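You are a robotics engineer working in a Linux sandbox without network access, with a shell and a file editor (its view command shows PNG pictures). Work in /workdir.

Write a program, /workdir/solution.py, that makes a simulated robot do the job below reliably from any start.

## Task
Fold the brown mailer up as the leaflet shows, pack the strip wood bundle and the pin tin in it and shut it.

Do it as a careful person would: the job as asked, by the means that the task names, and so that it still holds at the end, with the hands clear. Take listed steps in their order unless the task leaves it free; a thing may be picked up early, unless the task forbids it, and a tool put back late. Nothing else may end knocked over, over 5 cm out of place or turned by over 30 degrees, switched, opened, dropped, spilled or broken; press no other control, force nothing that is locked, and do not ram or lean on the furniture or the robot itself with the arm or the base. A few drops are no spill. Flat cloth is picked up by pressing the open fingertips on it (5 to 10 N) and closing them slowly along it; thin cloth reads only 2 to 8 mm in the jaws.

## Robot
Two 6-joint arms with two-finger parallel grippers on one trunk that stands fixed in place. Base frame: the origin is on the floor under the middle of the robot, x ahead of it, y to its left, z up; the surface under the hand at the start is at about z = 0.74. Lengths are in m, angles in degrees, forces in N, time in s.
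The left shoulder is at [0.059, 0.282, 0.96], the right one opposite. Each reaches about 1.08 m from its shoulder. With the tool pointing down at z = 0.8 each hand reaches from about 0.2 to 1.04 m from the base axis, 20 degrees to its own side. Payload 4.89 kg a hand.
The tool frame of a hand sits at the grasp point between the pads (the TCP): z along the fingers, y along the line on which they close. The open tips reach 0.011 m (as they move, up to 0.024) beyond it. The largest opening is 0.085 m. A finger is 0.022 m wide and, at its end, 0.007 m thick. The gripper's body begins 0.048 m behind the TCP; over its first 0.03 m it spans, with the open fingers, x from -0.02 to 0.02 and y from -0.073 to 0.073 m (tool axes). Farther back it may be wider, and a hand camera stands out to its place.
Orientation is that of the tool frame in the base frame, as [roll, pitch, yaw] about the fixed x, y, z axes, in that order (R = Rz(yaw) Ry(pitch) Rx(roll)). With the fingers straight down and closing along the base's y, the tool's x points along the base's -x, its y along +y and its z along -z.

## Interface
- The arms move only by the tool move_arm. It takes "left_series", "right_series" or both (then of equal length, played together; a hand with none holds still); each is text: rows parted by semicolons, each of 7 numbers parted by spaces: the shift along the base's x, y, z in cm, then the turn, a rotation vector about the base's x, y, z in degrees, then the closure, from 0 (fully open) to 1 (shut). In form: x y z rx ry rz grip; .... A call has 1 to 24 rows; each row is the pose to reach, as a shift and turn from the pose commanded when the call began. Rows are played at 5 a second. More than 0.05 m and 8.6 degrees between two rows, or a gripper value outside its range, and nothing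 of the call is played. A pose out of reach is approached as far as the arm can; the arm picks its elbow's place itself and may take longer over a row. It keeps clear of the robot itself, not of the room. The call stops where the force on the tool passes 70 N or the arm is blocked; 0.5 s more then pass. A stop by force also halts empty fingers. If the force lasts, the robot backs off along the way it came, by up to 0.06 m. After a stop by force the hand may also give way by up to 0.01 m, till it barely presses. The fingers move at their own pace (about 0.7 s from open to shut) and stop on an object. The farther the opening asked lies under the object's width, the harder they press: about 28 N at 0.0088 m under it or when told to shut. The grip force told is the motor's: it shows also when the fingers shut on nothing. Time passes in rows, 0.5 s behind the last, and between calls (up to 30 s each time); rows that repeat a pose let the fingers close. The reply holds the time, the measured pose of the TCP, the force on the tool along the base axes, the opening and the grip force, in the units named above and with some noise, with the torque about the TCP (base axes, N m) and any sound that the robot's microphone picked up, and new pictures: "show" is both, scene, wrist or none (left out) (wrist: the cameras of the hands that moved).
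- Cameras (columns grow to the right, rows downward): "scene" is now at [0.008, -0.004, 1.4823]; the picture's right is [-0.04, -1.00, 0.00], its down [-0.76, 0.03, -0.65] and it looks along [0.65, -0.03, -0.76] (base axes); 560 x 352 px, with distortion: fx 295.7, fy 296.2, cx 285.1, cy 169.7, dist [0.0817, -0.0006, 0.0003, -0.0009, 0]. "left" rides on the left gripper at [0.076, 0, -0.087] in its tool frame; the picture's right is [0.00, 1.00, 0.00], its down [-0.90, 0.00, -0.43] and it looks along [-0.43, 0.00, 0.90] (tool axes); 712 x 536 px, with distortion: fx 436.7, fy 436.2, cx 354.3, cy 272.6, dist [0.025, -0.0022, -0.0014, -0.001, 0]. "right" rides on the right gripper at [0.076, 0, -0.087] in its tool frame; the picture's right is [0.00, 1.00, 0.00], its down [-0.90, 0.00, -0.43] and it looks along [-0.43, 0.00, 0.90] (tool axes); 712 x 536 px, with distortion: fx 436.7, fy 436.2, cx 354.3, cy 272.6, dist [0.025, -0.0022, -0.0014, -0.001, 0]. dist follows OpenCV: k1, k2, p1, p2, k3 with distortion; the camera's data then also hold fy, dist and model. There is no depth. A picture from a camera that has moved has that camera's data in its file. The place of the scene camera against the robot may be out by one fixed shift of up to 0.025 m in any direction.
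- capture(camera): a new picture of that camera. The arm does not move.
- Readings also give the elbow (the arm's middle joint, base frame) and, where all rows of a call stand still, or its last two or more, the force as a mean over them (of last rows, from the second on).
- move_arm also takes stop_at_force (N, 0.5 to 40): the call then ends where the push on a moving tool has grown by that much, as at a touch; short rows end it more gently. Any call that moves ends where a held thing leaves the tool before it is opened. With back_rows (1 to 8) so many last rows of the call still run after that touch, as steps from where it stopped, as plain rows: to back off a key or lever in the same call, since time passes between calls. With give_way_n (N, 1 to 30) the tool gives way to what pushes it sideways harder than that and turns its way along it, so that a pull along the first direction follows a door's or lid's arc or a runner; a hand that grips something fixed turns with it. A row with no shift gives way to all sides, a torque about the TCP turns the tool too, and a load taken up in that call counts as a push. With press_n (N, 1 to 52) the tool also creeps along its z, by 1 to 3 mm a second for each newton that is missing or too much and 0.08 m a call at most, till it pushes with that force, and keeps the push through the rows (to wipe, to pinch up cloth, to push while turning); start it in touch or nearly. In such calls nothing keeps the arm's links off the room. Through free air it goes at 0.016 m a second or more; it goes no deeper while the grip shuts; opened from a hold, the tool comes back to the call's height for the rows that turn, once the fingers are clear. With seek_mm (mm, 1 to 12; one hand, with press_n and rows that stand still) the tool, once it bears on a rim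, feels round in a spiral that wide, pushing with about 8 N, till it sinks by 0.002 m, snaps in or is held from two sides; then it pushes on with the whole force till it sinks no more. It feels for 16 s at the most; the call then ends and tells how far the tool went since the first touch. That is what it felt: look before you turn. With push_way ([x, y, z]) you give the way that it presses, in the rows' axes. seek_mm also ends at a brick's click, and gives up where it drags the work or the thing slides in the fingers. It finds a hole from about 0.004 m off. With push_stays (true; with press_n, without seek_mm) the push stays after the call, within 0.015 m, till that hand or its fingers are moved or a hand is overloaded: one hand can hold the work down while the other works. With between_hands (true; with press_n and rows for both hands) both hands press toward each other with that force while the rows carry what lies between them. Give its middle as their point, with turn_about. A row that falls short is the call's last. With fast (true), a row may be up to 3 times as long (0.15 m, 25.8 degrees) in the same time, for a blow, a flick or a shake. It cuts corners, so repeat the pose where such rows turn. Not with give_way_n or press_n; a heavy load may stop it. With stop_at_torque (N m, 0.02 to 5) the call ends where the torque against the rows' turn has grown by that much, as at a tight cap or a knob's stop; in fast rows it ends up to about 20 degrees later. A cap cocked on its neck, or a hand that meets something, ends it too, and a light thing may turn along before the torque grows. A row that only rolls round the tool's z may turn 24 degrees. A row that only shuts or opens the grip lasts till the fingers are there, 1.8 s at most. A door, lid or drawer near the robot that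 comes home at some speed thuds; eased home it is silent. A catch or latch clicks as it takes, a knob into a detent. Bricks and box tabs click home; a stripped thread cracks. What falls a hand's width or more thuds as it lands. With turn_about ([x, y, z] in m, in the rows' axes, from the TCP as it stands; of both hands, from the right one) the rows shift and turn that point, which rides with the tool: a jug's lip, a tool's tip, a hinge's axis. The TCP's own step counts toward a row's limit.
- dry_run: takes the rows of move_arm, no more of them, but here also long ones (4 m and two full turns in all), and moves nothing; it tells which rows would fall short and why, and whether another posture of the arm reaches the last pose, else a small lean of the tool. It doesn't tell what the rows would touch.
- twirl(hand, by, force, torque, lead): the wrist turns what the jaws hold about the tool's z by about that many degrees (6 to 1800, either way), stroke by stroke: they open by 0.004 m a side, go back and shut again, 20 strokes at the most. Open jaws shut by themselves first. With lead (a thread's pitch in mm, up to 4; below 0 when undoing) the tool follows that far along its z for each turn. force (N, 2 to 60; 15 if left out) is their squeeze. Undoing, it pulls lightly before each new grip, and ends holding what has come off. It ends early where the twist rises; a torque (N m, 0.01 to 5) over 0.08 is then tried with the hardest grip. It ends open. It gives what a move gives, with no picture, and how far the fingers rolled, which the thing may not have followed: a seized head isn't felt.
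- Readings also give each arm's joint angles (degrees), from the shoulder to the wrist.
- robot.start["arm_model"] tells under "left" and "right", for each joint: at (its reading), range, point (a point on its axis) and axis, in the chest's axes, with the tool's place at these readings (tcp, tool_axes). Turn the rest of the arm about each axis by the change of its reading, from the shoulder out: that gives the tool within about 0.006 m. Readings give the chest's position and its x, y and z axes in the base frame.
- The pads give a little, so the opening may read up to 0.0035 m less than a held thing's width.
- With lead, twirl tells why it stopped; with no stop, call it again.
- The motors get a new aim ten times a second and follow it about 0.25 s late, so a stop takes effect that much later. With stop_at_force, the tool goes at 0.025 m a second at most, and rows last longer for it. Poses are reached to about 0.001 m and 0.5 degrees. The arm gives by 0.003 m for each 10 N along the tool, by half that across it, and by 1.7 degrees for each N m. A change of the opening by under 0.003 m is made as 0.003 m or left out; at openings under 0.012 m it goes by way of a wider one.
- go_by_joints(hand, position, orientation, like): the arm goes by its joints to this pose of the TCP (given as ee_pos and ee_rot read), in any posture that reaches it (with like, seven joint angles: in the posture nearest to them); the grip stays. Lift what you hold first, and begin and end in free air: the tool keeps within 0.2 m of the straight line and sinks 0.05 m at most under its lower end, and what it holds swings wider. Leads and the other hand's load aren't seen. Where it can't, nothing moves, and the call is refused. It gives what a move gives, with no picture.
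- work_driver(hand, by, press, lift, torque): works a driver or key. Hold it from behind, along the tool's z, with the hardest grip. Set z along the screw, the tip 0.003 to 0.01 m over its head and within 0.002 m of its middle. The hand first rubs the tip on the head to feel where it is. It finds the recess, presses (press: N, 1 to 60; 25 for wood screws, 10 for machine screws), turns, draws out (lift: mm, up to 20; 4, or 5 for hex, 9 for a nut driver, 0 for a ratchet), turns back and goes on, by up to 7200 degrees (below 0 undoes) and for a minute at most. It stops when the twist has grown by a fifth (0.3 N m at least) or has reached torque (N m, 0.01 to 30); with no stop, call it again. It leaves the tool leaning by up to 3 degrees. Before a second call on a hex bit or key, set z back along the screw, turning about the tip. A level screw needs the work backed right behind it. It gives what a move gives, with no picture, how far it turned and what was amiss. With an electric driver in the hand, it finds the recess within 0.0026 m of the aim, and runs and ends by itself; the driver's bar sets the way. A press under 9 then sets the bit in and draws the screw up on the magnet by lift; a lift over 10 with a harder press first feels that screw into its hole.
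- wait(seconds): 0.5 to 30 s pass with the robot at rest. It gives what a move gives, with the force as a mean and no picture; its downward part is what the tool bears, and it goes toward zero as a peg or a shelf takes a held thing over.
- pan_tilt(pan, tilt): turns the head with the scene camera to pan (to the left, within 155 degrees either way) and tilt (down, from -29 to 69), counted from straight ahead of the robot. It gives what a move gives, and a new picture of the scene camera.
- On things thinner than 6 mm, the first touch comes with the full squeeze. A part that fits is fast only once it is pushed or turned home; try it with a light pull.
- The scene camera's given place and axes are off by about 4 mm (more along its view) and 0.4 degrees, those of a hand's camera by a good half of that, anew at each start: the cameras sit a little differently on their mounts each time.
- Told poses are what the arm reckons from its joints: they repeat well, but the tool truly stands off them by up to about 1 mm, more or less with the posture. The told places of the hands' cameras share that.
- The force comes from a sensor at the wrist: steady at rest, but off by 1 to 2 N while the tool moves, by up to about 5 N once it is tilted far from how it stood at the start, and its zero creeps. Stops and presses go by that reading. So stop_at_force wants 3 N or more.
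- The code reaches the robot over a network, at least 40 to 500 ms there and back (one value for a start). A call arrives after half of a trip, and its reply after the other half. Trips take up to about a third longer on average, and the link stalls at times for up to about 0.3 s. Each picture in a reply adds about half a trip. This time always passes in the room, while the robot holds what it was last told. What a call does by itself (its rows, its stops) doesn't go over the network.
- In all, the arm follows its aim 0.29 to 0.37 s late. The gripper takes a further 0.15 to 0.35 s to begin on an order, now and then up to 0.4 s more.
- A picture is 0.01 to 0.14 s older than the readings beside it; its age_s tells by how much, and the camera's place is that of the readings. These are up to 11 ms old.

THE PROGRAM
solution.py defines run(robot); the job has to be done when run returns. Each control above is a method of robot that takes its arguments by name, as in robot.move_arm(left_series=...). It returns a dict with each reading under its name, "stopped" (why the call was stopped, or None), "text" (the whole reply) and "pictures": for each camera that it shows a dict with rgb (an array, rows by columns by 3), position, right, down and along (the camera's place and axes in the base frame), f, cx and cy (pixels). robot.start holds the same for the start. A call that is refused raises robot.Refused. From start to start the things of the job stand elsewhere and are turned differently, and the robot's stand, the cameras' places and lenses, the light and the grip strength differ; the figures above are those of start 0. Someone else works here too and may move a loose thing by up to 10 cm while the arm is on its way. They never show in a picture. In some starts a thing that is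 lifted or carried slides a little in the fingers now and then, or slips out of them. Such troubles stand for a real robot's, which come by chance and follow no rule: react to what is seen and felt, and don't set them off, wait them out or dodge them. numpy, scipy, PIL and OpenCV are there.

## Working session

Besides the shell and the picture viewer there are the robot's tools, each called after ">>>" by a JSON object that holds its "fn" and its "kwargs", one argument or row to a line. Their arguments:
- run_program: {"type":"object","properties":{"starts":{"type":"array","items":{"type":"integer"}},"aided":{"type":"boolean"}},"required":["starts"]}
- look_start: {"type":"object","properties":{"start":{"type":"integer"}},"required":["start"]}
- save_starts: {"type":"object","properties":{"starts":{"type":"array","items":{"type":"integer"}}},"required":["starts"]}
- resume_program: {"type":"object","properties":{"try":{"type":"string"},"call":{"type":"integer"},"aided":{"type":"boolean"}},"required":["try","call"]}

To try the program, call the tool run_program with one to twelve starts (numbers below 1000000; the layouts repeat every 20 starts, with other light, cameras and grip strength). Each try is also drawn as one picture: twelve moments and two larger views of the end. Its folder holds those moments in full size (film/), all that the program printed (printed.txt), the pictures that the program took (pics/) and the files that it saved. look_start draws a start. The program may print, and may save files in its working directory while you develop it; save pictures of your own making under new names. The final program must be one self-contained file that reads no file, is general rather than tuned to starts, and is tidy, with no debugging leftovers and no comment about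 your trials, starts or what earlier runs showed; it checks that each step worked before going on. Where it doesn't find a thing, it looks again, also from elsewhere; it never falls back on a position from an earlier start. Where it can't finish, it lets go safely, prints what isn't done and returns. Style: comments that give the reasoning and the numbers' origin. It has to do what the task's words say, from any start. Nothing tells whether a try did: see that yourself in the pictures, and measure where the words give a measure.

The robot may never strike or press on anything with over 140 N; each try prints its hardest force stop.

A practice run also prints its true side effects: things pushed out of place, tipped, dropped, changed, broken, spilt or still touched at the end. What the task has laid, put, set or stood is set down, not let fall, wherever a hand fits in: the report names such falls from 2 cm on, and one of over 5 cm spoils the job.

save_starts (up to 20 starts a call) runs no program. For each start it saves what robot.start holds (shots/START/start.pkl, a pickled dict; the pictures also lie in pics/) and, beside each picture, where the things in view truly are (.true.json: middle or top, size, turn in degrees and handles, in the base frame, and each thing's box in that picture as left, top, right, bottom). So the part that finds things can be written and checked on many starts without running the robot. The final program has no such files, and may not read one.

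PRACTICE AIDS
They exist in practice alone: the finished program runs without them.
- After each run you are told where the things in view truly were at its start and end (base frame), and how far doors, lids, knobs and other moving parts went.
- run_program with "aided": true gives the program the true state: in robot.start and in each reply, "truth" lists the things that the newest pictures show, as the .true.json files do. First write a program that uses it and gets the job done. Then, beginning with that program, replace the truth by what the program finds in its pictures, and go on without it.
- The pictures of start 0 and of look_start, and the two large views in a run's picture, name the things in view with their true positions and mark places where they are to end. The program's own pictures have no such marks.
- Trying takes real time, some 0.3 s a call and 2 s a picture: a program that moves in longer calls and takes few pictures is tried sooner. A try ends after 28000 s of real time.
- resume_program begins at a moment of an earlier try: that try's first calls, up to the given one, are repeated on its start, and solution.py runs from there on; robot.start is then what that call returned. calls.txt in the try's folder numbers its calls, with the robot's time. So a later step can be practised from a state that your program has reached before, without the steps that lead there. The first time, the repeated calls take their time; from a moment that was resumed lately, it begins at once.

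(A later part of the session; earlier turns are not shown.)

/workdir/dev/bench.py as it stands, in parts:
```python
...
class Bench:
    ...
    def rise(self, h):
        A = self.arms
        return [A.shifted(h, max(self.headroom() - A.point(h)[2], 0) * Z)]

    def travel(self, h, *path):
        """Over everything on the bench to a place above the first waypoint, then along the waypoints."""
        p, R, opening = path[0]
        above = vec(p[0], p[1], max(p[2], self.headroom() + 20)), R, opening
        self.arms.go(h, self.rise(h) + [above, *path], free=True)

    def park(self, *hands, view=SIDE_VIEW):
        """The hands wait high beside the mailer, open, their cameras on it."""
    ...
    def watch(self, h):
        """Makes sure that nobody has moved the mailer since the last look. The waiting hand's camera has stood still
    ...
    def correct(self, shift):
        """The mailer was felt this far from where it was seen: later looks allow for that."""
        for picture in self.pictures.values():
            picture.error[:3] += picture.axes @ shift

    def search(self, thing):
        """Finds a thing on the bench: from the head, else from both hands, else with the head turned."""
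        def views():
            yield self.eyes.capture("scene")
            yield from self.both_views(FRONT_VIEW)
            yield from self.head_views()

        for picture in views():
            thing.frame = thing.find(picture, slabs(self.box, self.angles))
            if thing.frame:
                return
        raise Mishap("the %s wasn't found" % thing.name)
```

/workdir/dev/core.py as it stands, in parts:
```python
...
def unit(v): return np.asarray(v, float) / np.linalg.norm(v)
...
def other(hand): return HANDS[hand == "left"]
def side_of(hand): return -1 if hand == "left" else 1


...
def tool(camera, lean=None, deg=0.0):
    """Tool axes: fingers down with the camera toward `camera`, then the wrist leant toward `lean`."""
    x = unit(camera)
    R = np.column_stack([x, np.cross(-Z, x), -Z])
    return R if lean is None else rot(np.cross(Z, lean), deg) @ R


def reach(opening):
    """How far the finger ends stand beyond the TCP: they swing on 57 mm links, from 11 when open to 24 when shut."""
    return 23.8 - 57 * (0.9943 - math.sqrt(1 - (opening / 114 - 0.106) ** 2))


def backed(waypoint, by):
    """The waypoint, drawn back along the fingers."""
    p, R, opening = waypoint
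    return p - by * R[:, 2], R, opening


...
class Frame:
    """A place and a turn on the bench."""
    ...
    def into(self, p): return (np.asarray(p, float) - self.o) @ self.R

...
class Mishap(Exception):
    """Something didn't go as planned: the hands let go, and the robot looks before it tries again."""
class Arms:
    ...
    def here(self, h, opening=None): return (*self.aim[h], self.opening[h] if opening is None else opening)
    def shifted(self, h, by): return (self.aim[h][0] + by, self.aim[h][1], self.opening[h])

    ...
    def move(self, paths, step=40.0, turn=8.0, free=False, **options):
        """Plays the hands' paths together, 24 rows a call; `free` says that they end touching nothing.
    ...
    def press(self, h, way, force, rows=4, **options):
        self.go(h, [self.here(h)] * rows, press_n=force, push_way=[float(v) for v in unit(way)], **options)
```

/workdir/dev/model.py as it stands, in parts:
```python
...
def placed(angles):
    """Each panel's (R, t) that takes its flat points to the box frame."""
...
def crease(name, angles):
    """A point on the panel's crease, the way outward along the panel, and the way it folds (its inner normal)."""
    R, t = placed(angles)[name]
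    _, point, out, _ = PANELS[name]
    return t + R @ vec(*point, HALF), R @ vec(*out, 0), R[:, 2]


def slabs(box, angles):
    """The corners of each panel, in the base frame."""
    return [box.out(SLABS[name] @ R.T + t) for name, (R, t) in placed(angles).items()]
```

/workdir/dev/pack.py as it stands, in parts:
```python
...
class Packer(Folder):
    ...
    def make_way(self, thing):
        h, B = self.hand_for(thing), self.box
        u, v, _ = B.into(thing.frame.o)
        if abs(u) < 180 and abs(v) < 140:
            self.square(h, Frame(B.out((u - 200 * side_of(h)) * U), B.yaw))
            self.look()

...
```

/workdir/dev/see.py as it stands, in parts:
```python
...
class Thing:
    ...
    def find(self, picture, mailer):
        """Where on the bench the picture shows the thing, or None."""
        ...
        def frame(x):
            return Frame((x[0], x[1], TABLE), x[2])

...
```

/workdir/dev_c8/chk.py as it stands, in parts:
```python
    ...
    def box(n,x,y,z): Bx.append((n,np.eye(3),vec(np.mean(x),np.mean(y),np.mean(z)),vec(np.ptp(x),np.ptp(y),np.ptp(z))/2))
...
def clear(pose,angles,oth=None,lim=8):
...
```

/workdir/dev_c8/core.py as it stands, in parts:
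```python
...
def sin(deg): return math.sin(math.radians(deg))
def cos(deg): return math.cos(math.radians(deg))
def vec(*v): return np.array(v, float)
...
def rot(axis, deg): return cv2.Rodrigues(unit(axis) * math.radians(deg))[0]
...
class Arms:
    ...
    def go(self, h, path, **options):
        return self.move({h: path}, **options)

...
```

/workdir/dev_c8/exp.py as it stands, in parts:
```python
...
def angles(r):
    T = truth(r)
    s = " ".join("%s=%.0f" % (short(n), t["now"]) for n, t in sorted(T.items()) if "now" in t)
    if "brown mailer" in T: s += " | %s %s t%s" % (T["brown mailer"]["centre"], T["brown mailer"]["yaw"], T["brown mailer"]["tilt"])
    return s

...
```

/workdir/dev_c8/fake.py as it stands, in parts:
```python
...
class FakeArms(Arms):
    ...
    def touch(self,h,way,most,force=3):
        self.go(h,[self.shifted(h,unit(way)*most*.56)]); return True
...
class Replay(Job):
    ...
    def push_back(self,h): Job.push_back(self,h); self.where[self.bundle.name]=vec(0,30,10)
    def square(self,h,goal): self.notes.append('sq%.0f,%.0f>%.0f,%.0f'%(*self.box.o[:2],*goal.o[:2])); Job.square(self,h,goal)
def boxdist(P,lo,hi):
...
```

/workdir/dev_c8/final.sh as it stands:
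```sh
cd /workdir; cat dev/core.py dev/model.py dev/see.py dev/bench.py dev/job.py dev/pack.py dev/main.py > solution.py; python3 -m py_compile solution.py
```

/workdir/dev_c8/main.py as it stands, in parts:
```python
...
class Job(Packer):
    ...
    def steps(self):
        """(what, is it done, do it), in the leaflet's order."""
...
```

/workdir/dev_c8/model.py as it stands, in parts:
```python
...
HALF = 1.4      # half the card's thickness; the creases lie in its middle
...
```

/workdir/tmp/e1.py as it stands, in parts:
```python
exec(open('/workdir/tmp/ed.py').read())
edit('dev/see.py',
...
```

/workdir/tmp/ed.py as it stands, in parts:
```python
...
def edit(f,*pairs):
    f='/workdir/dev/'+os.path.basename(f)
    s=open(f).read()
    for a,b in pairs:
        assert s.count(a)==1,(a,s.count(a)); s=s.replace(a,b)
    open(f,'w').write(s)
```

```bash
cd /workdir; python3 - <<'E'
exec(open('tmp/ed.py').read())
edit('dev/bench.py',('''            thing.frame = thing.find(picture, slabs(self.box, self.angles))
            if thing.frame:
                return
''','''            found = thing.find(picture, slabs(self.box, self.angles))
            if found:
                thing.frame = found
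                return
'''))
E
cat > dev/job.py <<'E'


# ---------------------------------------------------------------- folding
def side_parts(h):
    """The creases that stand square once this side wall is locked."""
    return ["front", "back"] + [h + " " + part for part in ("outer", "top", "inner", "front ear", "back ear")]


class Edge:
    """A free edge of the flat blank by which the panel `name` is raised. The fingers' insides are at a and b, their
    flat sides against the edge; `camera` is 1 if the hand's camera faces away from the blank, else -1."""

    def __init__(self, name, a, b, camera):
        self.name, self.camera = name, camera
        self.hinge, self.out, _ = crease(name, {})
        a, b = vec(*a, HALF), vec(*b, HALF)
        self.middle, self.along, self.gap = (a + b) / 2, unit(a - b), np.linalg.norm(a - b)
        self.normal = self.outward(self.along)
        self.length = np.dot(self.middle - self.hinge, self.out) / np.dot(self.normal, self.out)
        self.at = vec(-11 * camera, 0, reach(self.gap))

    def outward(self, along):
        normal = unit(np.cross(along, Z))
        return normal * np.sign(np.dot(normal, self.out))

    def turn(self, angle):
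        return rot(np.cross(self.out, Z), angle)

    def axes(self, angle, lean):
        """Tool axes that keep both fingers on the edge as the panel turns, the wrist leant outward by `lean`."""
        along = self.turn(angle) @ self.along
        normal = self.outward(along)
        up = unit(Z - along * along[2])
        x, z = self.camera * (normal * cos(lean) - up * sin(lean)), -(up * cos(lean) + normal * sin(lean))
        return np.column_stack([x, np.cross(z, x), z])

    def behind(self, box, angle, depth, lean):
        """Waypoint with the fingers against the panel at this angle, their ends `depth` past its edge."""
        S, R = self.turn(angle), self.axes(angle, lean)
        down = R[:, 2] if np.dot(R[:, 2], S[:, 2]) < 0 else -S @ self.normal
        return box.pose(self.hinge + S @ (self.middle - self.hinge - HALF * Z) + depth * down, R, self.gap, self.at)


def faded(offset, angle):
    """What was felt at a flat panel's edge holds while that edge bears on the fingers, and no longer once its face does."""
    return offset * np.interp(angle, (50, 100), (1, 0))


class Folder(Bench):
    """The leaflet's steps. `h` is the hand that does it, and s its side. The leans and turns of the hand are those that keep
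    the gripper's body and camera clear of the standing panels and of the other hand."""

    def hold(self, h, u, v, R, force=25, z=None, opening=0):
        """Presses the mailer to the bench at (u, v), on its base or at the height z, and keeps pressing."""
        A, B = self.arms, self.box
        foot = vec(u, v, z or 2 * HALF - (TIPS @ R.T)[:, 2].min())
        self.travel(h, B.pose(foot * (1, 1, 0) + 105 * Z, R, opening))
        self.watch(other(h))
        self.holder = h
        A.go(h, [B.pose(foot + 7 * Z, R, opening)], free=True)
        if not A.touch(h, -Z, 12, 4):
            raise Mishap("the holding hand met nothing")
        A.press(h, -Z, force, push_stays=True)
        self.watch(other(h))

    def hold_for_front(self, h):
        # Only friction holds the flat blank against the 25 N or so that it takes to overbend a wall: hence 38 N.
        s = side_of(h)
        self.hold(h, -8 * s, 22, rot(V, 25 * s) @ tool(-V, V, 10), 38)

    def hold_for_back(self, h):
        self.hold(h, 0, -18, tool(-V, -V, 15), 38)

    def hold_inside(self, h, u=48):
        s = side_of(h)
        self.hold(h, u * s, -4, tool(s * U, s * U, 12))

    def hold_front(self, h):
        """With the box packed, it is held by the top of its front wall."""
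        self.hold(h, 45 * side_of(h), -54, tool(-V, -V, 22), 25, 62, 45)

    def hold_side(self, h):
        """Or by the outer rim of a side wall, which leaves the lid and its wings free."""
        s = side_of(h)
        self.hold(h, 101.5 * s, 0, tool(s * U, s * U, 10), 35, 63, 60)

    def hold_ears(self, h):
        """The first side wall only rolls in between walls that stand within a few degrees of square. So the holding hand
        sets a finger on the cut corner of each ear at its own side and closes: that draws both walls upright."""
        A, B, s = self.arms, self.box, side_of(h)

        def at(v, above=-1.5):
            # The ears' tops are 60 high, and their corners fall by 16 in 25 from v = 29 inward.
            return B.pose(vec(96 * s, 0, 59.9 - 0.64 * max(29 - v, 0) + above), tool(s * U), 2 * v - 13)

        self.travel(h, at(33, 40))
        self.watch(other(h))
        self.holder, self.expected = h, {h + " outer": 30}      # the hand pushes the lifted strip beside it down a little
        A.go(h, [at(33, 8)], free=True)
        A.touch(h, -Z, 12, 3)
        A.go(h, [at(v) for v in np.arange(31.4, 23, -1.6)])
        A.go(h, [at(v) for v in np.arange(21.8, 13, -1.6)])
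        A.press(h, -Z, 8, 6, push_stays=True)

    def get_under(self, h, edge, rise, steps, push):
        """No finger fits under flat card, so the fingers push against its edge and walk it up by friction. In each step one
        finger carries the edge up by `rise` while the other stays low, just off it; then the low one takes over.
        Returns the panel's angle, how far below the edge the finger ends are, and the hand's offset from the model."""
        A, B = self.arms, self.box
        R0, gap, out, along = edge.axes(0, 0), edge.gap, edge.normal, edge.along
        half = gap / 2 + 6.5
        lead = math.degrees(2.2 / (2 * half)) * np.cross(out, along)[2]     # the turn that sets one finger 2.2 mm back
        most = math.degrees(math.asin(0.9 * rise / (2 * half)))             # the roll that raises one finger by a step

        def pose(q, roll, yaw, at):
            return B.pose(q, rot(Z, yaw * lead) @ rot(np.cross(along, Z), roll * most) @ R0, gap, at)

        def arc(z):
            return z * Z + (math.sqrt(edge.length ** 2 - z ** 2) + HALF * z / edge.length - edge.length) * out

        # The bench and then the edge are found by touch, as the card is under 3 mm thick.
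        q, at = edge.middle * [1, 1, 0] + half * along, edge.at + R0.T @ (half * along)
        self.travel(h, *[pose(q + 7 * out + z * Z, 0, 1, at) for z in (60, 5)])
        floor = B.into(A.point(h, at))[2] + 0.5 if A.touch(h, -Z, 8) else 0.0
        q = q + floor * Z
        A.go(h, [pose(q + 7 * out, 0, 1, at)])
        way = -B.R @ out
        if not A.touch(h, way, 14 + edge.length * (1 - cos(self.angles[edge.name])), 3):
            raise Mishap("the card's edge wasn't felt")
        A.press(h, way, push, 6)
        if abs(self.angles[edge.name]) < 3:
            # A touch is about as good as a look, so they meet near the middle.
            self.correct(0.6 * way * np.clip(np.dot(A.point(h, at) - B.out(q), way), -3, 3))
        q = q + out * np.dot(B.into(A.aim[h][0] + A.aim[h][1] @ at) - q, out)

        # q is where the carrying finger meets the edge, `at` that point on the finger, and k tells which finger it is.
        path, height, k = [], 0.0, 1
        for _ in range(steps):
            path += [pose(q + arc(height + t * rise) - arc(height), k * t, k, at) for t in np.linspace(0.2, 1, 5)]
            q, height = q + arc(height + rise) - arc(height), height + rise
            path += [pose(q, k, k * t, at) for t in (0.5, 0)]
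            at = at + R0.T @ (2 * half * (Z * math.tan(math.radians(most)) - k * along))
            q, k = B.into(path[-1][0] + path[-1][1] @ at), -k
            path += [pose(q, -k * roll, k * yaw, at) for roll, yaw in ((1, 0.5), (1, 1), (0.67, 1), (0.33, 1), (0, 1))]
        A.go(h, path + [pose(q, 0, 0, at)] * 4, press_n=push, push_way=list(way))
        angle, depth = math.degrees(math.asin(height / edge.length)), edge.at[2] - at[2]
        give = 0.22 * push * way    # arm and fingers give by 0.22 mm for each N
        return angle, depth, A.aim[h][0] - edge.behind(B, angle, depth, 0)[0] - give

    def against(self, name, angles, shift, radius, R):
        """Waypoint with the shut fingers' ends against a panel's outer face, `radius` from its crease."""
        point, out, inward = crease(name, {**self.angles, **angles})
        return self.box.pose(point + shift + radius * out - (HALF + (TIPS @ R.T @ inward).max()) * inward, R)

    def spot(self, name, u, v):
        """Where a point of the flat blank now is, in the box frame."""
        R, t = placed(self.angles)[name]
        return t + R @ vec(u, v, HALF)

    def front_wall(self, h):
        """Past 120 degrees the wall's ears meet the flat side walls and bend back; the last of the way goes by force."""
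        A, B, s = self.arms, self.box, side_of(h)
        self.expected = {"front": 88, "left front ear": -39, "right front ear": -39}
        edge = Edge("front", (57 * s, -112.3), (27 * s, -112.3), 1)     # beside the thumb notch

        def at(angle, depth=7, offset=0):
            depth, lean = np.interp(angle, (10, 40, 70, 120), (depth, 7, 12, 7)), np.interp(angle, (60, 110), (0, 12))
            p, R, opening = edge.behind(B, angle, depth, lean)
            return p + faded(offset, angle) + B.R @ U * s * np.interp(angle, (40, 120), (0, 20)), R, opening

        if self.angles["front"] > 35:
            start, grip = self.angles["front"] - 15, ()     # the fingers fit behind it as it stands
            self.travel(h, at(start))
        else:
            start, *grip = self.get_under(h, edge, 6, 2, 9)
        A.go(h, [at(a, *grip) for a in np.arange(start + 4, 40, 4)])
        A.go(h, [at(a, *grip) for a in np.arange(43, 167, 7)] + [at(167)])
        A.press(h, B.R @ crease("front", {"front": 160})[2], 28, 6)
        A.go(h, [at(a) for a in range(155, 60, -12)])

    def lift_back(self, h):
        """The back wall has no free edge. The rear edge of a wing is the nearest, and raises it with the lid, far enough
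        that a finger fits behind it afterwards."""
        A, B, s = self.arms, self.box, side_of(h)
        self.expected = {"back": 44, "lid": 1}
        edge = Edge("back", (100 * s, 199.6), (126.5 * s, 190.5), -1)
        start, depth, offset = self.get_under(h, edge, 11, 2, 8)

        def at(angle):
            p, R, opening = edge.behind(B, angle, depth + np.interp(angle, (12, 40, 80), (0, -4, 0)), 0)
            k = np.interp(angle, (32, 58), (0, 1))      # the hand leans aside as the lid comes up past its camera
            S = rot(B.R @ V, 14 * k * s)
            return p + (R - S @ R) @ edge.at + faded(offset, angle) + B.R @ vec(7 * k * s, 0, -3 * k), S @ R, opening

        A.go(h, [at(a) for a in np.arange(start + 2, 21, 2)])
        A.go(h, [at(a) for a in np.arange(23, 45, 3)])
        A.go(h, [at(a) for a in np.arange(50, 107, 7)])
        A.go(h, [at(a) for a in range(96, 30, -12)])
        A.go(h, [A.shifted(h, B.R @ U * 45 * s)])

    def back_wall(self, h):
        """The shut fingers come in low behind the lid and push the wall itself over. The lid lands on the holding hand,
        which bends it back and so leaves the box open for packing."""
        A, B, s = self.arms, self.box, side_of(h)
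        self.expected = {"back": 83, "lid": -36, "left back ear": -39, "right back ear": -39}

        def axes(lean):
            return rot(V, 22 * s) @ tool(s * U, V, lean)

        def at(angle):
            return self.against("back", {"back": angle}, 25 * s * U, 51, axes(np.interp(angle, (40, 110), (38, 46))))

        def free(v, z, lean):
            return B.pose(vec(25 * s, v, z), axes(lean))

        end = self.spot("flap", 0, 266.5)
        start = max(30, self.angles["back"] - 15)
        self.travel(h, free(min(end[1] + 72, 285), 60, 0))      # past the flap's end, but short of the leaflet
        A.go(h, [free(150, 20, 25), at(start)], step=15)
        A.go(h, [at(a) for a in np.arange(start + 6, 100, 7)])
        A.go(h, [at(a) for a in np.arange(105, 168, 6)] + [at(168)])
        A.press(h, B.R @ crease("back", {"back": 160})[2], 32, 8)
        A.go(h, [at(a) for a in range(155, 60, -12)] + [free(160, 20, 25), free(250, 50, 0)], step=20)

    def ear(self, h, wall):
        """The shut fingers reach in from the side and sweep the ear round till it nearly meets its wall."""
        A, B, s = self.arms, self.box, side_of(h)
        name, k = "%s %s ear" % (h, wall), 1 if wall == "front" else -1
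        self.expected.update({name: 84, wall: self.angles[wall] - 6})       # that push also eases the wall out a little
        shift = 17 * crease(wall, self.angles)[1]

        def axes(angle):
            lean = np.interp(angle, (0, 90), (42 if wall == "front" else 52, 42))       # lower behind, to pass under the wing
            return rot(Z, k * s * np.interp(angle, (0, 160), (-5, 15))) @ tool(-V, s * U, lean)

        def at(angle):
            return self.against(name, {name: angle}, shift, 33, axes(angle))

        rest = self.angles[name]
        start = max(rest - 30, 5)
        point, out, _ = crease(name, self.angles)
        behind_end = point + shift + 47.5 * out - 12 * s * U - k * (20 + max(rest, 0)) * V
        first = at(start) if rest > 35 else B.pose(behind_end, axes(0))
        self.travel(h, backed(first, 70), first)
        A.go(h, [at(a) for a in np.arange(start, 166, 11)] + [at(166)] * 2, step=12)
        A.go(h, [at(a) for a in range(150, 50, -15)] + [backed(at(55), 70)])

    def ears(self, h):
        for wall in ("front", "back"):
            if self.angles["%s %s ear" % (h, wall)] < 60:
                self.ear(h, wall)

    def lift_side(self, h):
        """Stands the whole strip up, so that it rests high enough for a finger to get beneath. The fingers lean like a
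        ramp: a push along the strip would buckle its upper creases."""
        A, B, s = self.arms, self.box, side_of(h)
        self.expected = {h + " outer": 40, h + " top": 1, h + " inner": 1}
        edge = Edge(h + " outer", (222.5 * s, -20), (222.5 * s, 20), 1)     # on either side of the tab
        start, depth, offset = self.get_under(h, edge, 11, 2, 5)

        def at(angle):
            lean = np.interp(angle, (start, 18, 55, 90), (0, 30, 30, 15))
            p, R, opening = edge.behind(B, angle, np.interp(angle, (start, 40, 80), (depth, 12, 20)), lean)
            return p + faded(offset, angle), R, opening

        A.go(h, [at(a) for a in np.arange(start + 2, 21, 2)])
        A.go(h, [at(a) for a in np.arange(23, 45, 3)])
        A.go(h, [at(a) for a in np.arange(50, 93, 6)])
        A.go(h, [at(a) for a in range(80, 15, -10)])

    def is_rolled(self, h):
        return self.angles[h + " outer"] > 84 and self.angles[h + " top"] + self.angles[h + " inner"] > 160

    def roll_side(self, h):
        """The inner finger takes the strip's end up, over the ears and down into the box, while the outer finger comes
        down outside the wall. `roll` is the sum of the two upper creases, 180 when the wall is done."""
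        A, B, s = self.arms, self.box, side_of(h)
        self.clicks_before[h] = A.clicks
        R, out = tool(-V), s * U

        def at(outer, roll):
            top = min(roll / 2 + max(roll - 60, 0) / 2, 90)     # both creases bend alike at first, then the top one leads
            point, along, inward = crease(h + " inner", {h + " outer": outer, h + " top": top, h + " inner": roll - top})
            if outer + roll < 90:
                pad = point + 59 * along - 16 * Z + 15 * out    # the strip's end rides on the finger's back
            else:
                ends = vec((0, 0, 0), (-6.5 * s, 0, 0), (-12.5 * s, 0, 5))
                pad = point + np.interp(roll, (90, 156), (42, 54)) * along - (HALF + (ends @ inward).max()) * inward
            opening = 64 if roll <= 90 else s * (point - pad)[0] + 8.4 + np.interp(roll, (90, 125, 180), (14, 2, 0))
            return B.pose(pad * [1, 0, 1] + opening / 2 * out + 18 * V, R, opening)

        outer, roll = self.angles[h + " outer"], min(self.angles[h + " top"] + self.angles[h + " inner"], 150)
        end = self.spot(h + " inner", 222.5 * s, 0)
        self.travel(h, at(outer, roll - 15) if outer + roll > 110 else B.pose(end + 58 * out - 20 * Z + 18 * V, R, 64))
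        A.go(h, [at(*pair) for pair in np.linspace((outer, roll), (90, max(roll, 40)), 12)], step=12)
        A.go(h, [at(90, r) for r in (*range(50, 91, 8), *range(96, 157, 6)) if r > roll])

    def lock_side(self, h):
        """Rolls the side wall and clicks its tab into the slot. The jaws squeeze the double wall, which brings the tab
        over the slot, and lean till the gripper's body bears on the wall's top. They press and open together, as the
        squeeze would otherwise carry the push by friction and keep the tab from dropping."""
        A, B, s = self.arms, self.box, side_of(h)
        self.expected.update(dict.fromkeys(side_parts(h), 90))

        def astride(gap, z, lean=40):
            # The outer finger stays on the wall's outer face, at u = 96.9.
            return B.pose(vec(s * (96.9 - gap / 2), 18, z), tool(-V, -V, lean), gap)

        if self.is_rolled(h):
            self.travel(h, astride(34, 75, 0), astride(34, 10, 0))
        else:
            self.roll_side(h)
        A.go(h, [astride(gap, 10, 0) for gap in (27, 23.5, 20, 16.5, 13.5, 13.5)])
        A.go(h, [astride(13.5, 12, 20), astride(13.5, 23)], step=8, turn=5)
        self.park(other(h))     # the mailer must be free to settle between the jaws
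        for force in (36, 48, 48):
            A.go(h, [(*astride(9.4, 23)[:2], 0)] * 2)       # 9.4 is the finished wall's thickness
            A.go(h, [A.here(h, gap) for gap in [0] * 6 + [3, 6, 9] + [12] * 6], press_n=force, push_way=[0, 0, -1])
            A.go(h, [astride(12, 18), astride(15, 23)], free=True)
            if A.clicks > self.clicks_before[h]:
                break
        A.go(h, [astride(26, z) for z in (26, 26, 100)], step=20, free=True)

    def wing(self, h):
        """Swept round like an ear, with the hand tilted to the lid as it leans back."""
        A, s = self.arms, side_of(h)
        name = h + " wing"
        self.expected = {name: 78, "lid": self.angles["lid"]}
        up = crease("lid", self.angles)[1]
        tilt = rot(U, -0.8 * math.degrees(math.atan2(up[1], up[2])))

        def at(angle):
            R = tilt @ rot(Z, -s * np.interp(angle, (0, 160), (-12, 12))) @ tool(-V, s * U, 45)
            return self.against(name, {name: angle}, 40 * up, 32, R)

        start = self.angles[name] - 25
        self.travel(h, backed(at(start), 70), at(start))
        A.go(h, [at(a) for a in np.arange(start + 10, 90, 11)], step=12)
        A.go(h, [at(a) for a in np.arange(95, 180, 11)] + [at(180)] * 2, step=12)       # beyond the limit, as the lid gives
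        A.go(h, [at(a) for a in range(165, 50, -15)] + [backed(at(55), 70)])

    def flap(self, h):
        """The lid would give way to a push, so the flap is pinched at its end and turned, with the lid drawn back meanwhile
        to spare the wrist. Bent to 124 it rests near 63, which still lets a finger curl it when the lid comes down."""
        A, B, s = self.arms, self.box, side_of(h)
        self.expected = {"lid": -28, "flap": 60}

        def at(lid, fold, opening=0, depth=20):
            point, out, _ = crease("flap", {**self.angles, "lid": lid, "flap": fold})
            R = tool(s * U, -V, max(lid + fold, 0))
            return B.pose(point + 55 * out + depth * R[:, 2] + 10 * s * U, R, opening)

        lid, fold = self.angles["lid"], self.angles["flap"]
        upright = max(lid + 8, -fold)       # the open jaws first nudge the lid on till the flap stands between them
        self.travel(h, at(lid, fold, 60, -15), at(lid, fold, 60))
        A.go(h, [at(a, fold, 30) for a in np.linspace(lid + 8, upright, 6)], free=True)
        A.go(h, [at(upright, fold)] * 2)
        A.go(h, [at(*pair) for pair in np.linspace((upright, fold), (-64, 124), 18)] + [at(-64, 124)])
        A.go(h, [at(*pair) for pair in np.linspace((-64, 124), (-34, 64), 8)] + [at(-34, 64, 30)] * 2)
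        A.go(h, [at(-34, 64, 30, -20)], free=True)

    def raise_lid(self, h):
        """Pushes the lid on to 21 degrees, where its wings reach the side walls; it then rests about upright."""
        A, s = self.arms, side_of(h)
        self.expected = {"lid": 5}

        def at(lid):
            return self.against("lid", {"lid": lid}, 30 * s * U, 86, tool(-V, s * U, 35))

        lid = self.angles["lid"]
        self.travel(h, at(lid - 18))
        A.go(h, [at(a) for a in np.arange(lid - 12, 21, 6)] + [at(21), at(21), at(10), at(-5)])

    def wings_in(self, h):
        """The wings rest a little wide and would land on the side walls. So one hand drives the lid with its upper finger
        on the flap's crease and holds the near wing in with its lower one, while the other hand holds the far wing in."""
        A, B, s = self.arms, self.box, side_of(h)
        self.expected = {"lid": 42, "left wing": 88, "right wing": 88}
        gap, helper = 58, other(h)

        def drive(lid, lean=45, back=0, up=0):
            ridge = crease("flap", {**self.angles, "lid": lid})[0]
            R = rot(Z, -20 * s) @ tool(-V, s * U, lean)
            upper = vec(0, s * gap / 2, reach(gap)) * [1, np.sign(-R[0, 1]), 1]
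            return B.pose(ridge + (41 + back) * s * U + (1 + up + back) * Z, R, gap, upper)

        def poke(lid, back=0):
            point, out, inward = crease("lid", {**self.angles, "lid": lid})
            return B.pose(point + 58 * out + 27 * inward - (90 + back) * s * U, rot(Z, 20 * s) @ tool(-V, -s * U, 45))

        lid = self.angles["lid"]
        A.move({h: self.rise(h) + [drive(lid, back=80), drive(lid, back=25)],
                helper: self.rise(helper) + [backed(poke(lid, 25), 110), poke(lid, 25)]}, free=True)
        A.move({h: [drive(lid, up=6)], helper: [poke(lid, 3)]}, step=5)
        for lids in ([lid] * 2, np.linspace(lid, 18, 6), np.linspace(21, 36, 6)):
            A.move({h: [drive(a) for a in lids], helper: [poke(a) for a in lids]})
        # Both wings are inside now. Bent on to 80, the lid rests near 40 and keeps them there.
        A.move({h: [drive(40)], helper: [poke(36, 30), backed(poke(36, 30), 60)]})
        A.go(h, [drive(a, np.interp(a, (40, 70), (45, 12))) for a in range(44, 81, 4)])
        A.go(h, [drive(a, 12, up=6) for a in range(70, 20, -8)] + [drive(22, 12, up=30)])

    def tuck(self, h):
        """One finger is on the lid, the other on the flap. Closing curls the flap to 119 degrees, so that its end passes
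        inside the front wall as the lid comes down; then the front finger gets clear and the rear one presses the lid home."""
        A, B, s = self.arms, self.box, side_of(h)
        self.expected = {"lid": 90, "flap": 88}

        def on(name, radius, lid, fold):
            point, out, inward = crease(name, {**self.angles, "lid": lid, "flap": fold})
            return point + radius * out - HALF * inward

        def astride(rear, front, up=0):
            y = s * unit(front - rear)
            R = np.column_stack([s * U, y, np.cross(s * U, y)])
            return B.pose((rear + front) / 2 + 8 * s * U + up * Z, R, np.linalg.norm(front - rear))

        def at(lid, fold, up=0):
            return astride(on("lid", 70, lid, 0), on("flap", 30, lid, fold), up)

        def free(lid, up=0):
            rear = on("lid", 70, lid, 0)
            return astride(rear, vec(0, -66, max(rear[2] - 10, min(rear[2], 76))), up)

        lid, fold = self.angles["lid"], self.angles["flap"]
        self.travel(h, at(lid, fold, 10))
        A.go(h, [at(a, fold) for a in np.linspace(lid, 50, 4)])
        for folds in (np.linspace(fold, 84, 7), np.linspace(88, 119, 8)):
            A.go(h, [at(50, f) for f in folds])
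        A.go(h, [at(a, 119) for a in np.arange(52, 67, 2)])
        A.go(h, [at(66, 106), free(67)])
        A.go(h, [free(a) for a in range(70, 89, 3)])
        A.press(h, -Z, 12, 8)
        A.go(h, [free(a, 3) for a in range(90, 60, -4)])

    def slide(self, h, goal):
        """Takes the mailer by its standing front wall and slides it to `goal`. The waiting hand goes along, to stay clear."""
        A, B = self.arms, self.box
        R, foot = tool(side_of(h) * U), vec(0, -51.5, 28)
        self.travel(h, B.pose(foot + 70 * Z, R, 56))
        self.watch(other(h))
        A.go(h, [B.pose(foot, R, 56)], free=True)
        A.go(h, [B.pose(foot, R)] * 2)
        shift, turn = goal.o - B.o, (goal.yaw - B.yaw + 180) % 360 - 180
        path = [Frame(B.o + k * shift, B.yaw + k * turn).pose(foot + 1.5 * Z, R) for k in np.linspace(0, 1, 7)]
        path += [goal.pose(foot, R)] + [goal.pose(foot, R, 40)] * 2
        self.box = goal
        A.move({h: path, other(h): [A.shifted(other(h), shift)]}, step=15, turn=5)
E
sed -i 's/self\.square(/self.slide(/' dev/pack.py dev/main.py; sed -i 's/def square(self,h,goal)/def slide(self,h,goal)/; s/Job.square(/Job.slide(/' dev/fake.py; python3 dev/same.py | diff - tmp/base.txt && echo same
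```

```text
same
```

```bash
cd /workdir && cat dev/pack.py
```

```text
# ---------------------------------------------------------------- packing
class Packer(Folder):
    def hand_for(self, thing):
        return HANDS[int(thing.frame.o[1] < self.box.o[1])]

    def packed(self, thing):
        """Where the last look showed the thing in the box, or None."""
        return thing.inside(self.pictures.values(), self.box) if thing.lifted else None

    def take(self, h, thing):
        A = self.arms

        def at(z, opening):
            along = thing.frame.R[:, 0] if thing.length > thing.width else self.box.R @ V
            camera = along * np.sign(np.dot(along, (-1, -0.7 * side_of(h), 0)))
            return BASE.pose(thing.frame.o + z * Z, tool(camera), opening, (0, 0, reach(thing.width)))

        for _ in range(3):
            self.travel(h, at(75, 85))
            before, found = thing.frame, thing.find(self.eyes.capture(h, 3), slabs(self.box, self.angles))
            if found is None:
                raise Mishap("the %s was moved" % thing.name)
            thing.frame = found
            if np.linalg.norm(found.o - before.o) < 20:
                break
        wide = min(thing.width + 32, 85)
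        A.go(h, [at(50, wide), at(26, wide)], free=True)
        if A.go(h, [at(thing.grip, wide)], step=5, stop_at_force=6):
            raise Mishap("the fingers landed on something")
        A.go(h, [at(thing.grip, thing.width - 10)] * 2)
        if abs(A.gap(h) - thing.width + 1) > 4:
            raise Mishap("the %s isn't in the fingers" % thing.name)

    def carry(self, h, thing, places, camera, floor):
        """Carries the thing's underside along the places and sets it down on the level `floor`."""
        A = self.arms
        at = (0, 0, reach(thing.width) + thing.grip)
        path = [BASE.pose(p, tool(camera) if i and camera is not None else A.aim[h][1], A.opening[h], at) for i, p in enumerate(places)]
        A.carrying = True
        A.go(h, path, step=35)
        A.touch(h, -Z, A.point(h, at)[2] - floor + 1.5, 10)
        if A.gap(h) < thing.width - 4.5:
            raise Mishap("the %s slipped" % thing.name)
        A.carrying = False
        A.go(h, [A.here(h, thing.width + 5)] * 2)

    def set_aside(self, thing):
        self.search(thing)
        h = self.hand_for(thing)
        s, desk = side_of(h), Frame(self.station().o, SQUARE)
        goal = desk.out((s * (300 + thing.length / 2), np.clip(desk.into(thing.frame.o)[1], 0, 120), 0))
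        self.take(h, thing)
        self.carry(h, thing, [thing.frame.o + 12 * Z, goal + 12 * Z], None, TABLE)
        self.park(h)
        self.search(thing)

    def make_way(self, thing):
        h, B = self.hand_for(thing), self.box
        u, v, _ = B.into(thing.frame.o)
        if abs(u) < 180 and abs(v) < 140:
            self.slide(h, Frame(B.out((u - 200 * side_of(h)) * U), B.yaw))
            self.look()

    def pack(self, thing, v, floor):
        within = self.packed(thing)
        if within is None:
            self.search(thing)
            self.make_way(thing)
        else:
            thing.frame = Frame(self.box.out(within * (1, 1, 0)), self.box.yaw)
        h, B = self.hand_for(thing), self.box
        camera = B.R @ (side_of(h) * U if thing.length > thing.width else -V)
        self.take(h, thing)
        self.watch(other(h))
        thing.lifted = True
        beside = vec(side_of(h) * 190, -28, 0)
        over = [beside + 14 * Z, beside + 88 * Z, beside + 88 * Z, 88 * Z, 88 * Z, 40 * Z] if within is None else []
        way = [B.into(thing.frame.o) + 14 * Z, *over, vec(0, v, 26)]
        self.carry(h, thing, B.out(way), camera, TABLE + floor)

    def push_back(self, h):
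        A, B = self.arms, self.box

        def at(v, z):
            return B.pose(vec(0, v, z), tool(-V, V, 12), 40)

        self.travel(h, at(-30, 100))
        self.watch(other(h))
        A.go(h, [at(-30, 55), at(-36, 30)], free=True)
        z = B.into(A.point(h))[2] - 3 if A.go(h, [at(-36, 9)], step=5, stop_at_force=5) else 9
        A.go(h, [at(1, z), at(1, z), at(-12, z + 3)], step=6)
```

```bash
cd /workdir && cat dev/main.py && cat dev/final.sh && cat dev/mk.sh && wc -l dev/*.py
```

```text
# ---------------------------------------------------------------- the job
class Job(Packer):
    def station(self):
        x = np.clip(self.edge + 125, 480 if self.angles["back"] > 62 else 430, 610)
        return Frame((x, np.interp(x, (480, 610), (-60, 20)), TABLE), SQUARE)

    def far_hand(self): return "left" if self.box.yaw < SQUARE else "right"
    def near_hand(self): return "right" if self.box.o[1] < 0 else "left"

    def is_locked(self, h):
        if self.is_rolled(h) and self.arms.clicks > self.clicks_before.get(h, math.inf):
            self.locked.update(side_parts(h))
        return h + " outer" in self.locked

    def is_clear(self, thing):
        return all(map(self.is_locked, HANDS)) or np.linalg.norm(thing.frame.o - self.station().o) - thing.length / 2 > 280

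    def is_square(self):
        return (self.angles["front"] < 62 or self.angles["lid"] > -12 and self.angles["back"] > 62
                or abs(self.box.yaw - SQUARE) < 6 and np.linalg.norm(self.box.o - self.station().o) < 25)

    def lies_behind(self, thing, v):
        place = self.packed(thing)
        return place is not None and place[1] > v

    def hold_for_roll(self, h):
        if self.is_locked(h):
            self.hold_inside(h, 35)
        else:
            self.hold_ears(h)

    def together(self, h, hold, work):
        hold(other(h))
        work(h)
        self.park(h)

    def steps(self):
        """(what, is it done, do it), in the leaflet's order."""
        def past(least, *names):
            return lambda: min(self.angles[name] for name in names) > least

        def held(hand, hold, work):
            return lambda: self.together(hand() if callable(hand) else hand, hold, work)

        def ears(h):
            return "fold the %s ears in" % h, past(60, h + " front ear", h + " back ear"), held(h, self.hold_inside, self.ears)

        def lift(h):
            return "lift the %s side wall" % h, past(20, h + " outer"), held(h, self.hold_inside, self.lift_side)

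        def roll(h):
            return "lock the %s side wall" % h, lambda: self.is_locked(h), held(h, self.hold_for_roll, self.lock_side)

        def wing(h):
            return "fold the %s wing" % h, past(60, h + " wing"), held(h, lambda o: self.hold_inside(o, 35), self.wing)

        def pack(thing, v, floor, least):
            return "pack the " + thing.name, lambda: self.lies_behind(thing, least), lambda: self.pack(thing, v, floor)

        return [("fold the front wall up", past(62, "front"), held(self.far_hand, self.hold_for_front, self.front_wall)),
                ("lift the back wall", past(30, "back"), held(self.near_hand, self.hold_for_back, self.lift_back)),
                ("fold the back wall up", past(66, "back"), held(self.near_hand, self.hold_for_back, self.back_wall)),
                *[step(h) for step in (ears, lift, roll, wing) for h in HANDS],
                pack(self.bundle, -1.5, 14, -50),
                ("push the bundle to the back wall", lambda: self.lies_behind(self.bundle, 22), lambda: self.push_back(self.near_hand())),
                pack(self.tin, -16, 2 * HALF, -21.5),
                ("fold the tuck flap", past(42, "flap"), held(self.near_hand, self.hold_side, self.flap)),
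                ("raise the lid", past(-12, "lid"), held(self.near_hand, self.hold_front, self.raise_lid)),
                ("lead the wings inside", past(30, "lid"), lambda: self.wings_in(self.near_hand())),
                ("shut the lid", past(78, "lid"), held(self.near_hand, self.hold_side, self.tuck))]

    def make_room(self):
        for thing in (self.bundle, self.tin):
            self.achieve("set the %s aside" % thing.name, lambda: self.is_clear(thing), lambda: self.set_aside(thing))
        self.achieve("set the mailer square", self.is_square, lambda: self.slide(other(self.far_hand()), self.station()))

    def let_go(self):
        """After a mishap: sets down what is carried, opens what is pinched and draws the hands back, the holding one last."""
        A = self.arms
        carrying, A.carrying = A.carrying, False
        for h in sorted(HANDS, key=lambda h: h == self.holder):
            for attempt in range(6):
                try:
                    if A.gap(h) > A.opening[h] + 1.5:
                        if carrying:
                            A.touch(h, -Z, A.point(h)[2] - TABLE, 4)
                        A.go(h, [A.here(h, min(A.gap(h) + 12, 85))] * 2)
                    if A.point(h)[2] < self.headroom() and attempt < 3 and not A.blocked:
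                        A.go(h, [backed(A.here(h), 50)], step=10)
                    self.park(h)
                    break
                except Mishap as why:
                    print("Drawing the %s hand back: %s" % (h, why))

    def achieve(self, what, done, do, prepare=lambda: None):
        for _ in range(4):
            if done():
                return
            prepare()
            try:
                do()
                self.look()
            except (Mishap, self.robot.Refused) as why:
                print("Trying to %s: %s" % (what, why))
                self.let_go()
                self.look()
        if not done():
            raise Mishap("four tries weren't enough to " + what)


def run(robot):
    job = Job(robot)
    steps = job.steps()
    try:
        job.survey()
        job.search(job.bundle)
        job.search(job.tin)
        while steps:
            job.achieve(*steps[0], job.make_room)
            steps.pop(0)
        print("The mailer is folded, packed and shut.")
    except (Mishap, robot.Refused) as why:
        if job.box:
            job.let_go()
        print("Stopped: %s. Not done: %s." % (why, ", ".join(step[0] for step in steps)))
cd /workdir; cat dev/core.py dev/model.py dev/see.py dev/bench.py dev/job.py dev/pack.py dev/main.py > solution.py; python3 -m py_compile solution.py
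# sh dev/mk.sh [RUN TIME]...   env: UNTIL="step name" VERBOSE=0/1 EXTRA=file
cd /workdir; cat dev/core.py dev/model.py dev/see.py dev/bench.py dev/job.py dev/pack.py dev/main.py dev/dbg.py > solution.py
python3 - "$@" >> solution.py <<'P'
import sys, json, os, glob
print("UNTIL, VERBOSE = %r, %s" % (os.environ.get("UNTIL"), os.environ.get("VERBOSE", 0)))
print("RESUME = []")
for name, t in zip(sys.argv[1::2], sys.argv[2::2]):
    run = glob.glob("runs/%s*" % name)[0]
    S = [s for s in map(json.loads, open(run + "/states.json")) if s["t"] <= float(t) + 0.6][-1]
    print("RESUME.append(%r)" % S)
    calls = [l.split() for l in open(run + "/calls.txt")]
    c = [c for c in calls if c[0].isdigit() and abs(float(c[1]) - S["t"]) < 0.11]
    print(run, "resume at call", c, file=sys.stderr)
P
[ -n "$EXTRA" ] && cat $EXTRA >> solution.py
python3 -m py_compile solution.py
    72 dev/base.py
   135 dev/bench.py
    82 dev/chk.py
   171 dev/core.py
   100 dev/dbg.py
    51 dev/exp.py
   105 dev/fake.py
   447 dev/job.py
   127 dev/main.py
    68 dev/model.py
    20 dev/mont.py
    32 dev/off.py
    93 dev/pack.py
    51 dev/r.py
    83 dev/s1.py
    47 dev/s1h.py
    18 dev/same.py
   280 dev/see.py
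    20 dev/t1.py
    25 dev/t2.py
    61 dev/t3.py
    39 dev/t4.py
    35 dev/tr.py
    19 dev/vis.py
    15 dev/x1.py
     5 dev/x2.py
    25 dev/x3.py
  2226 total
```

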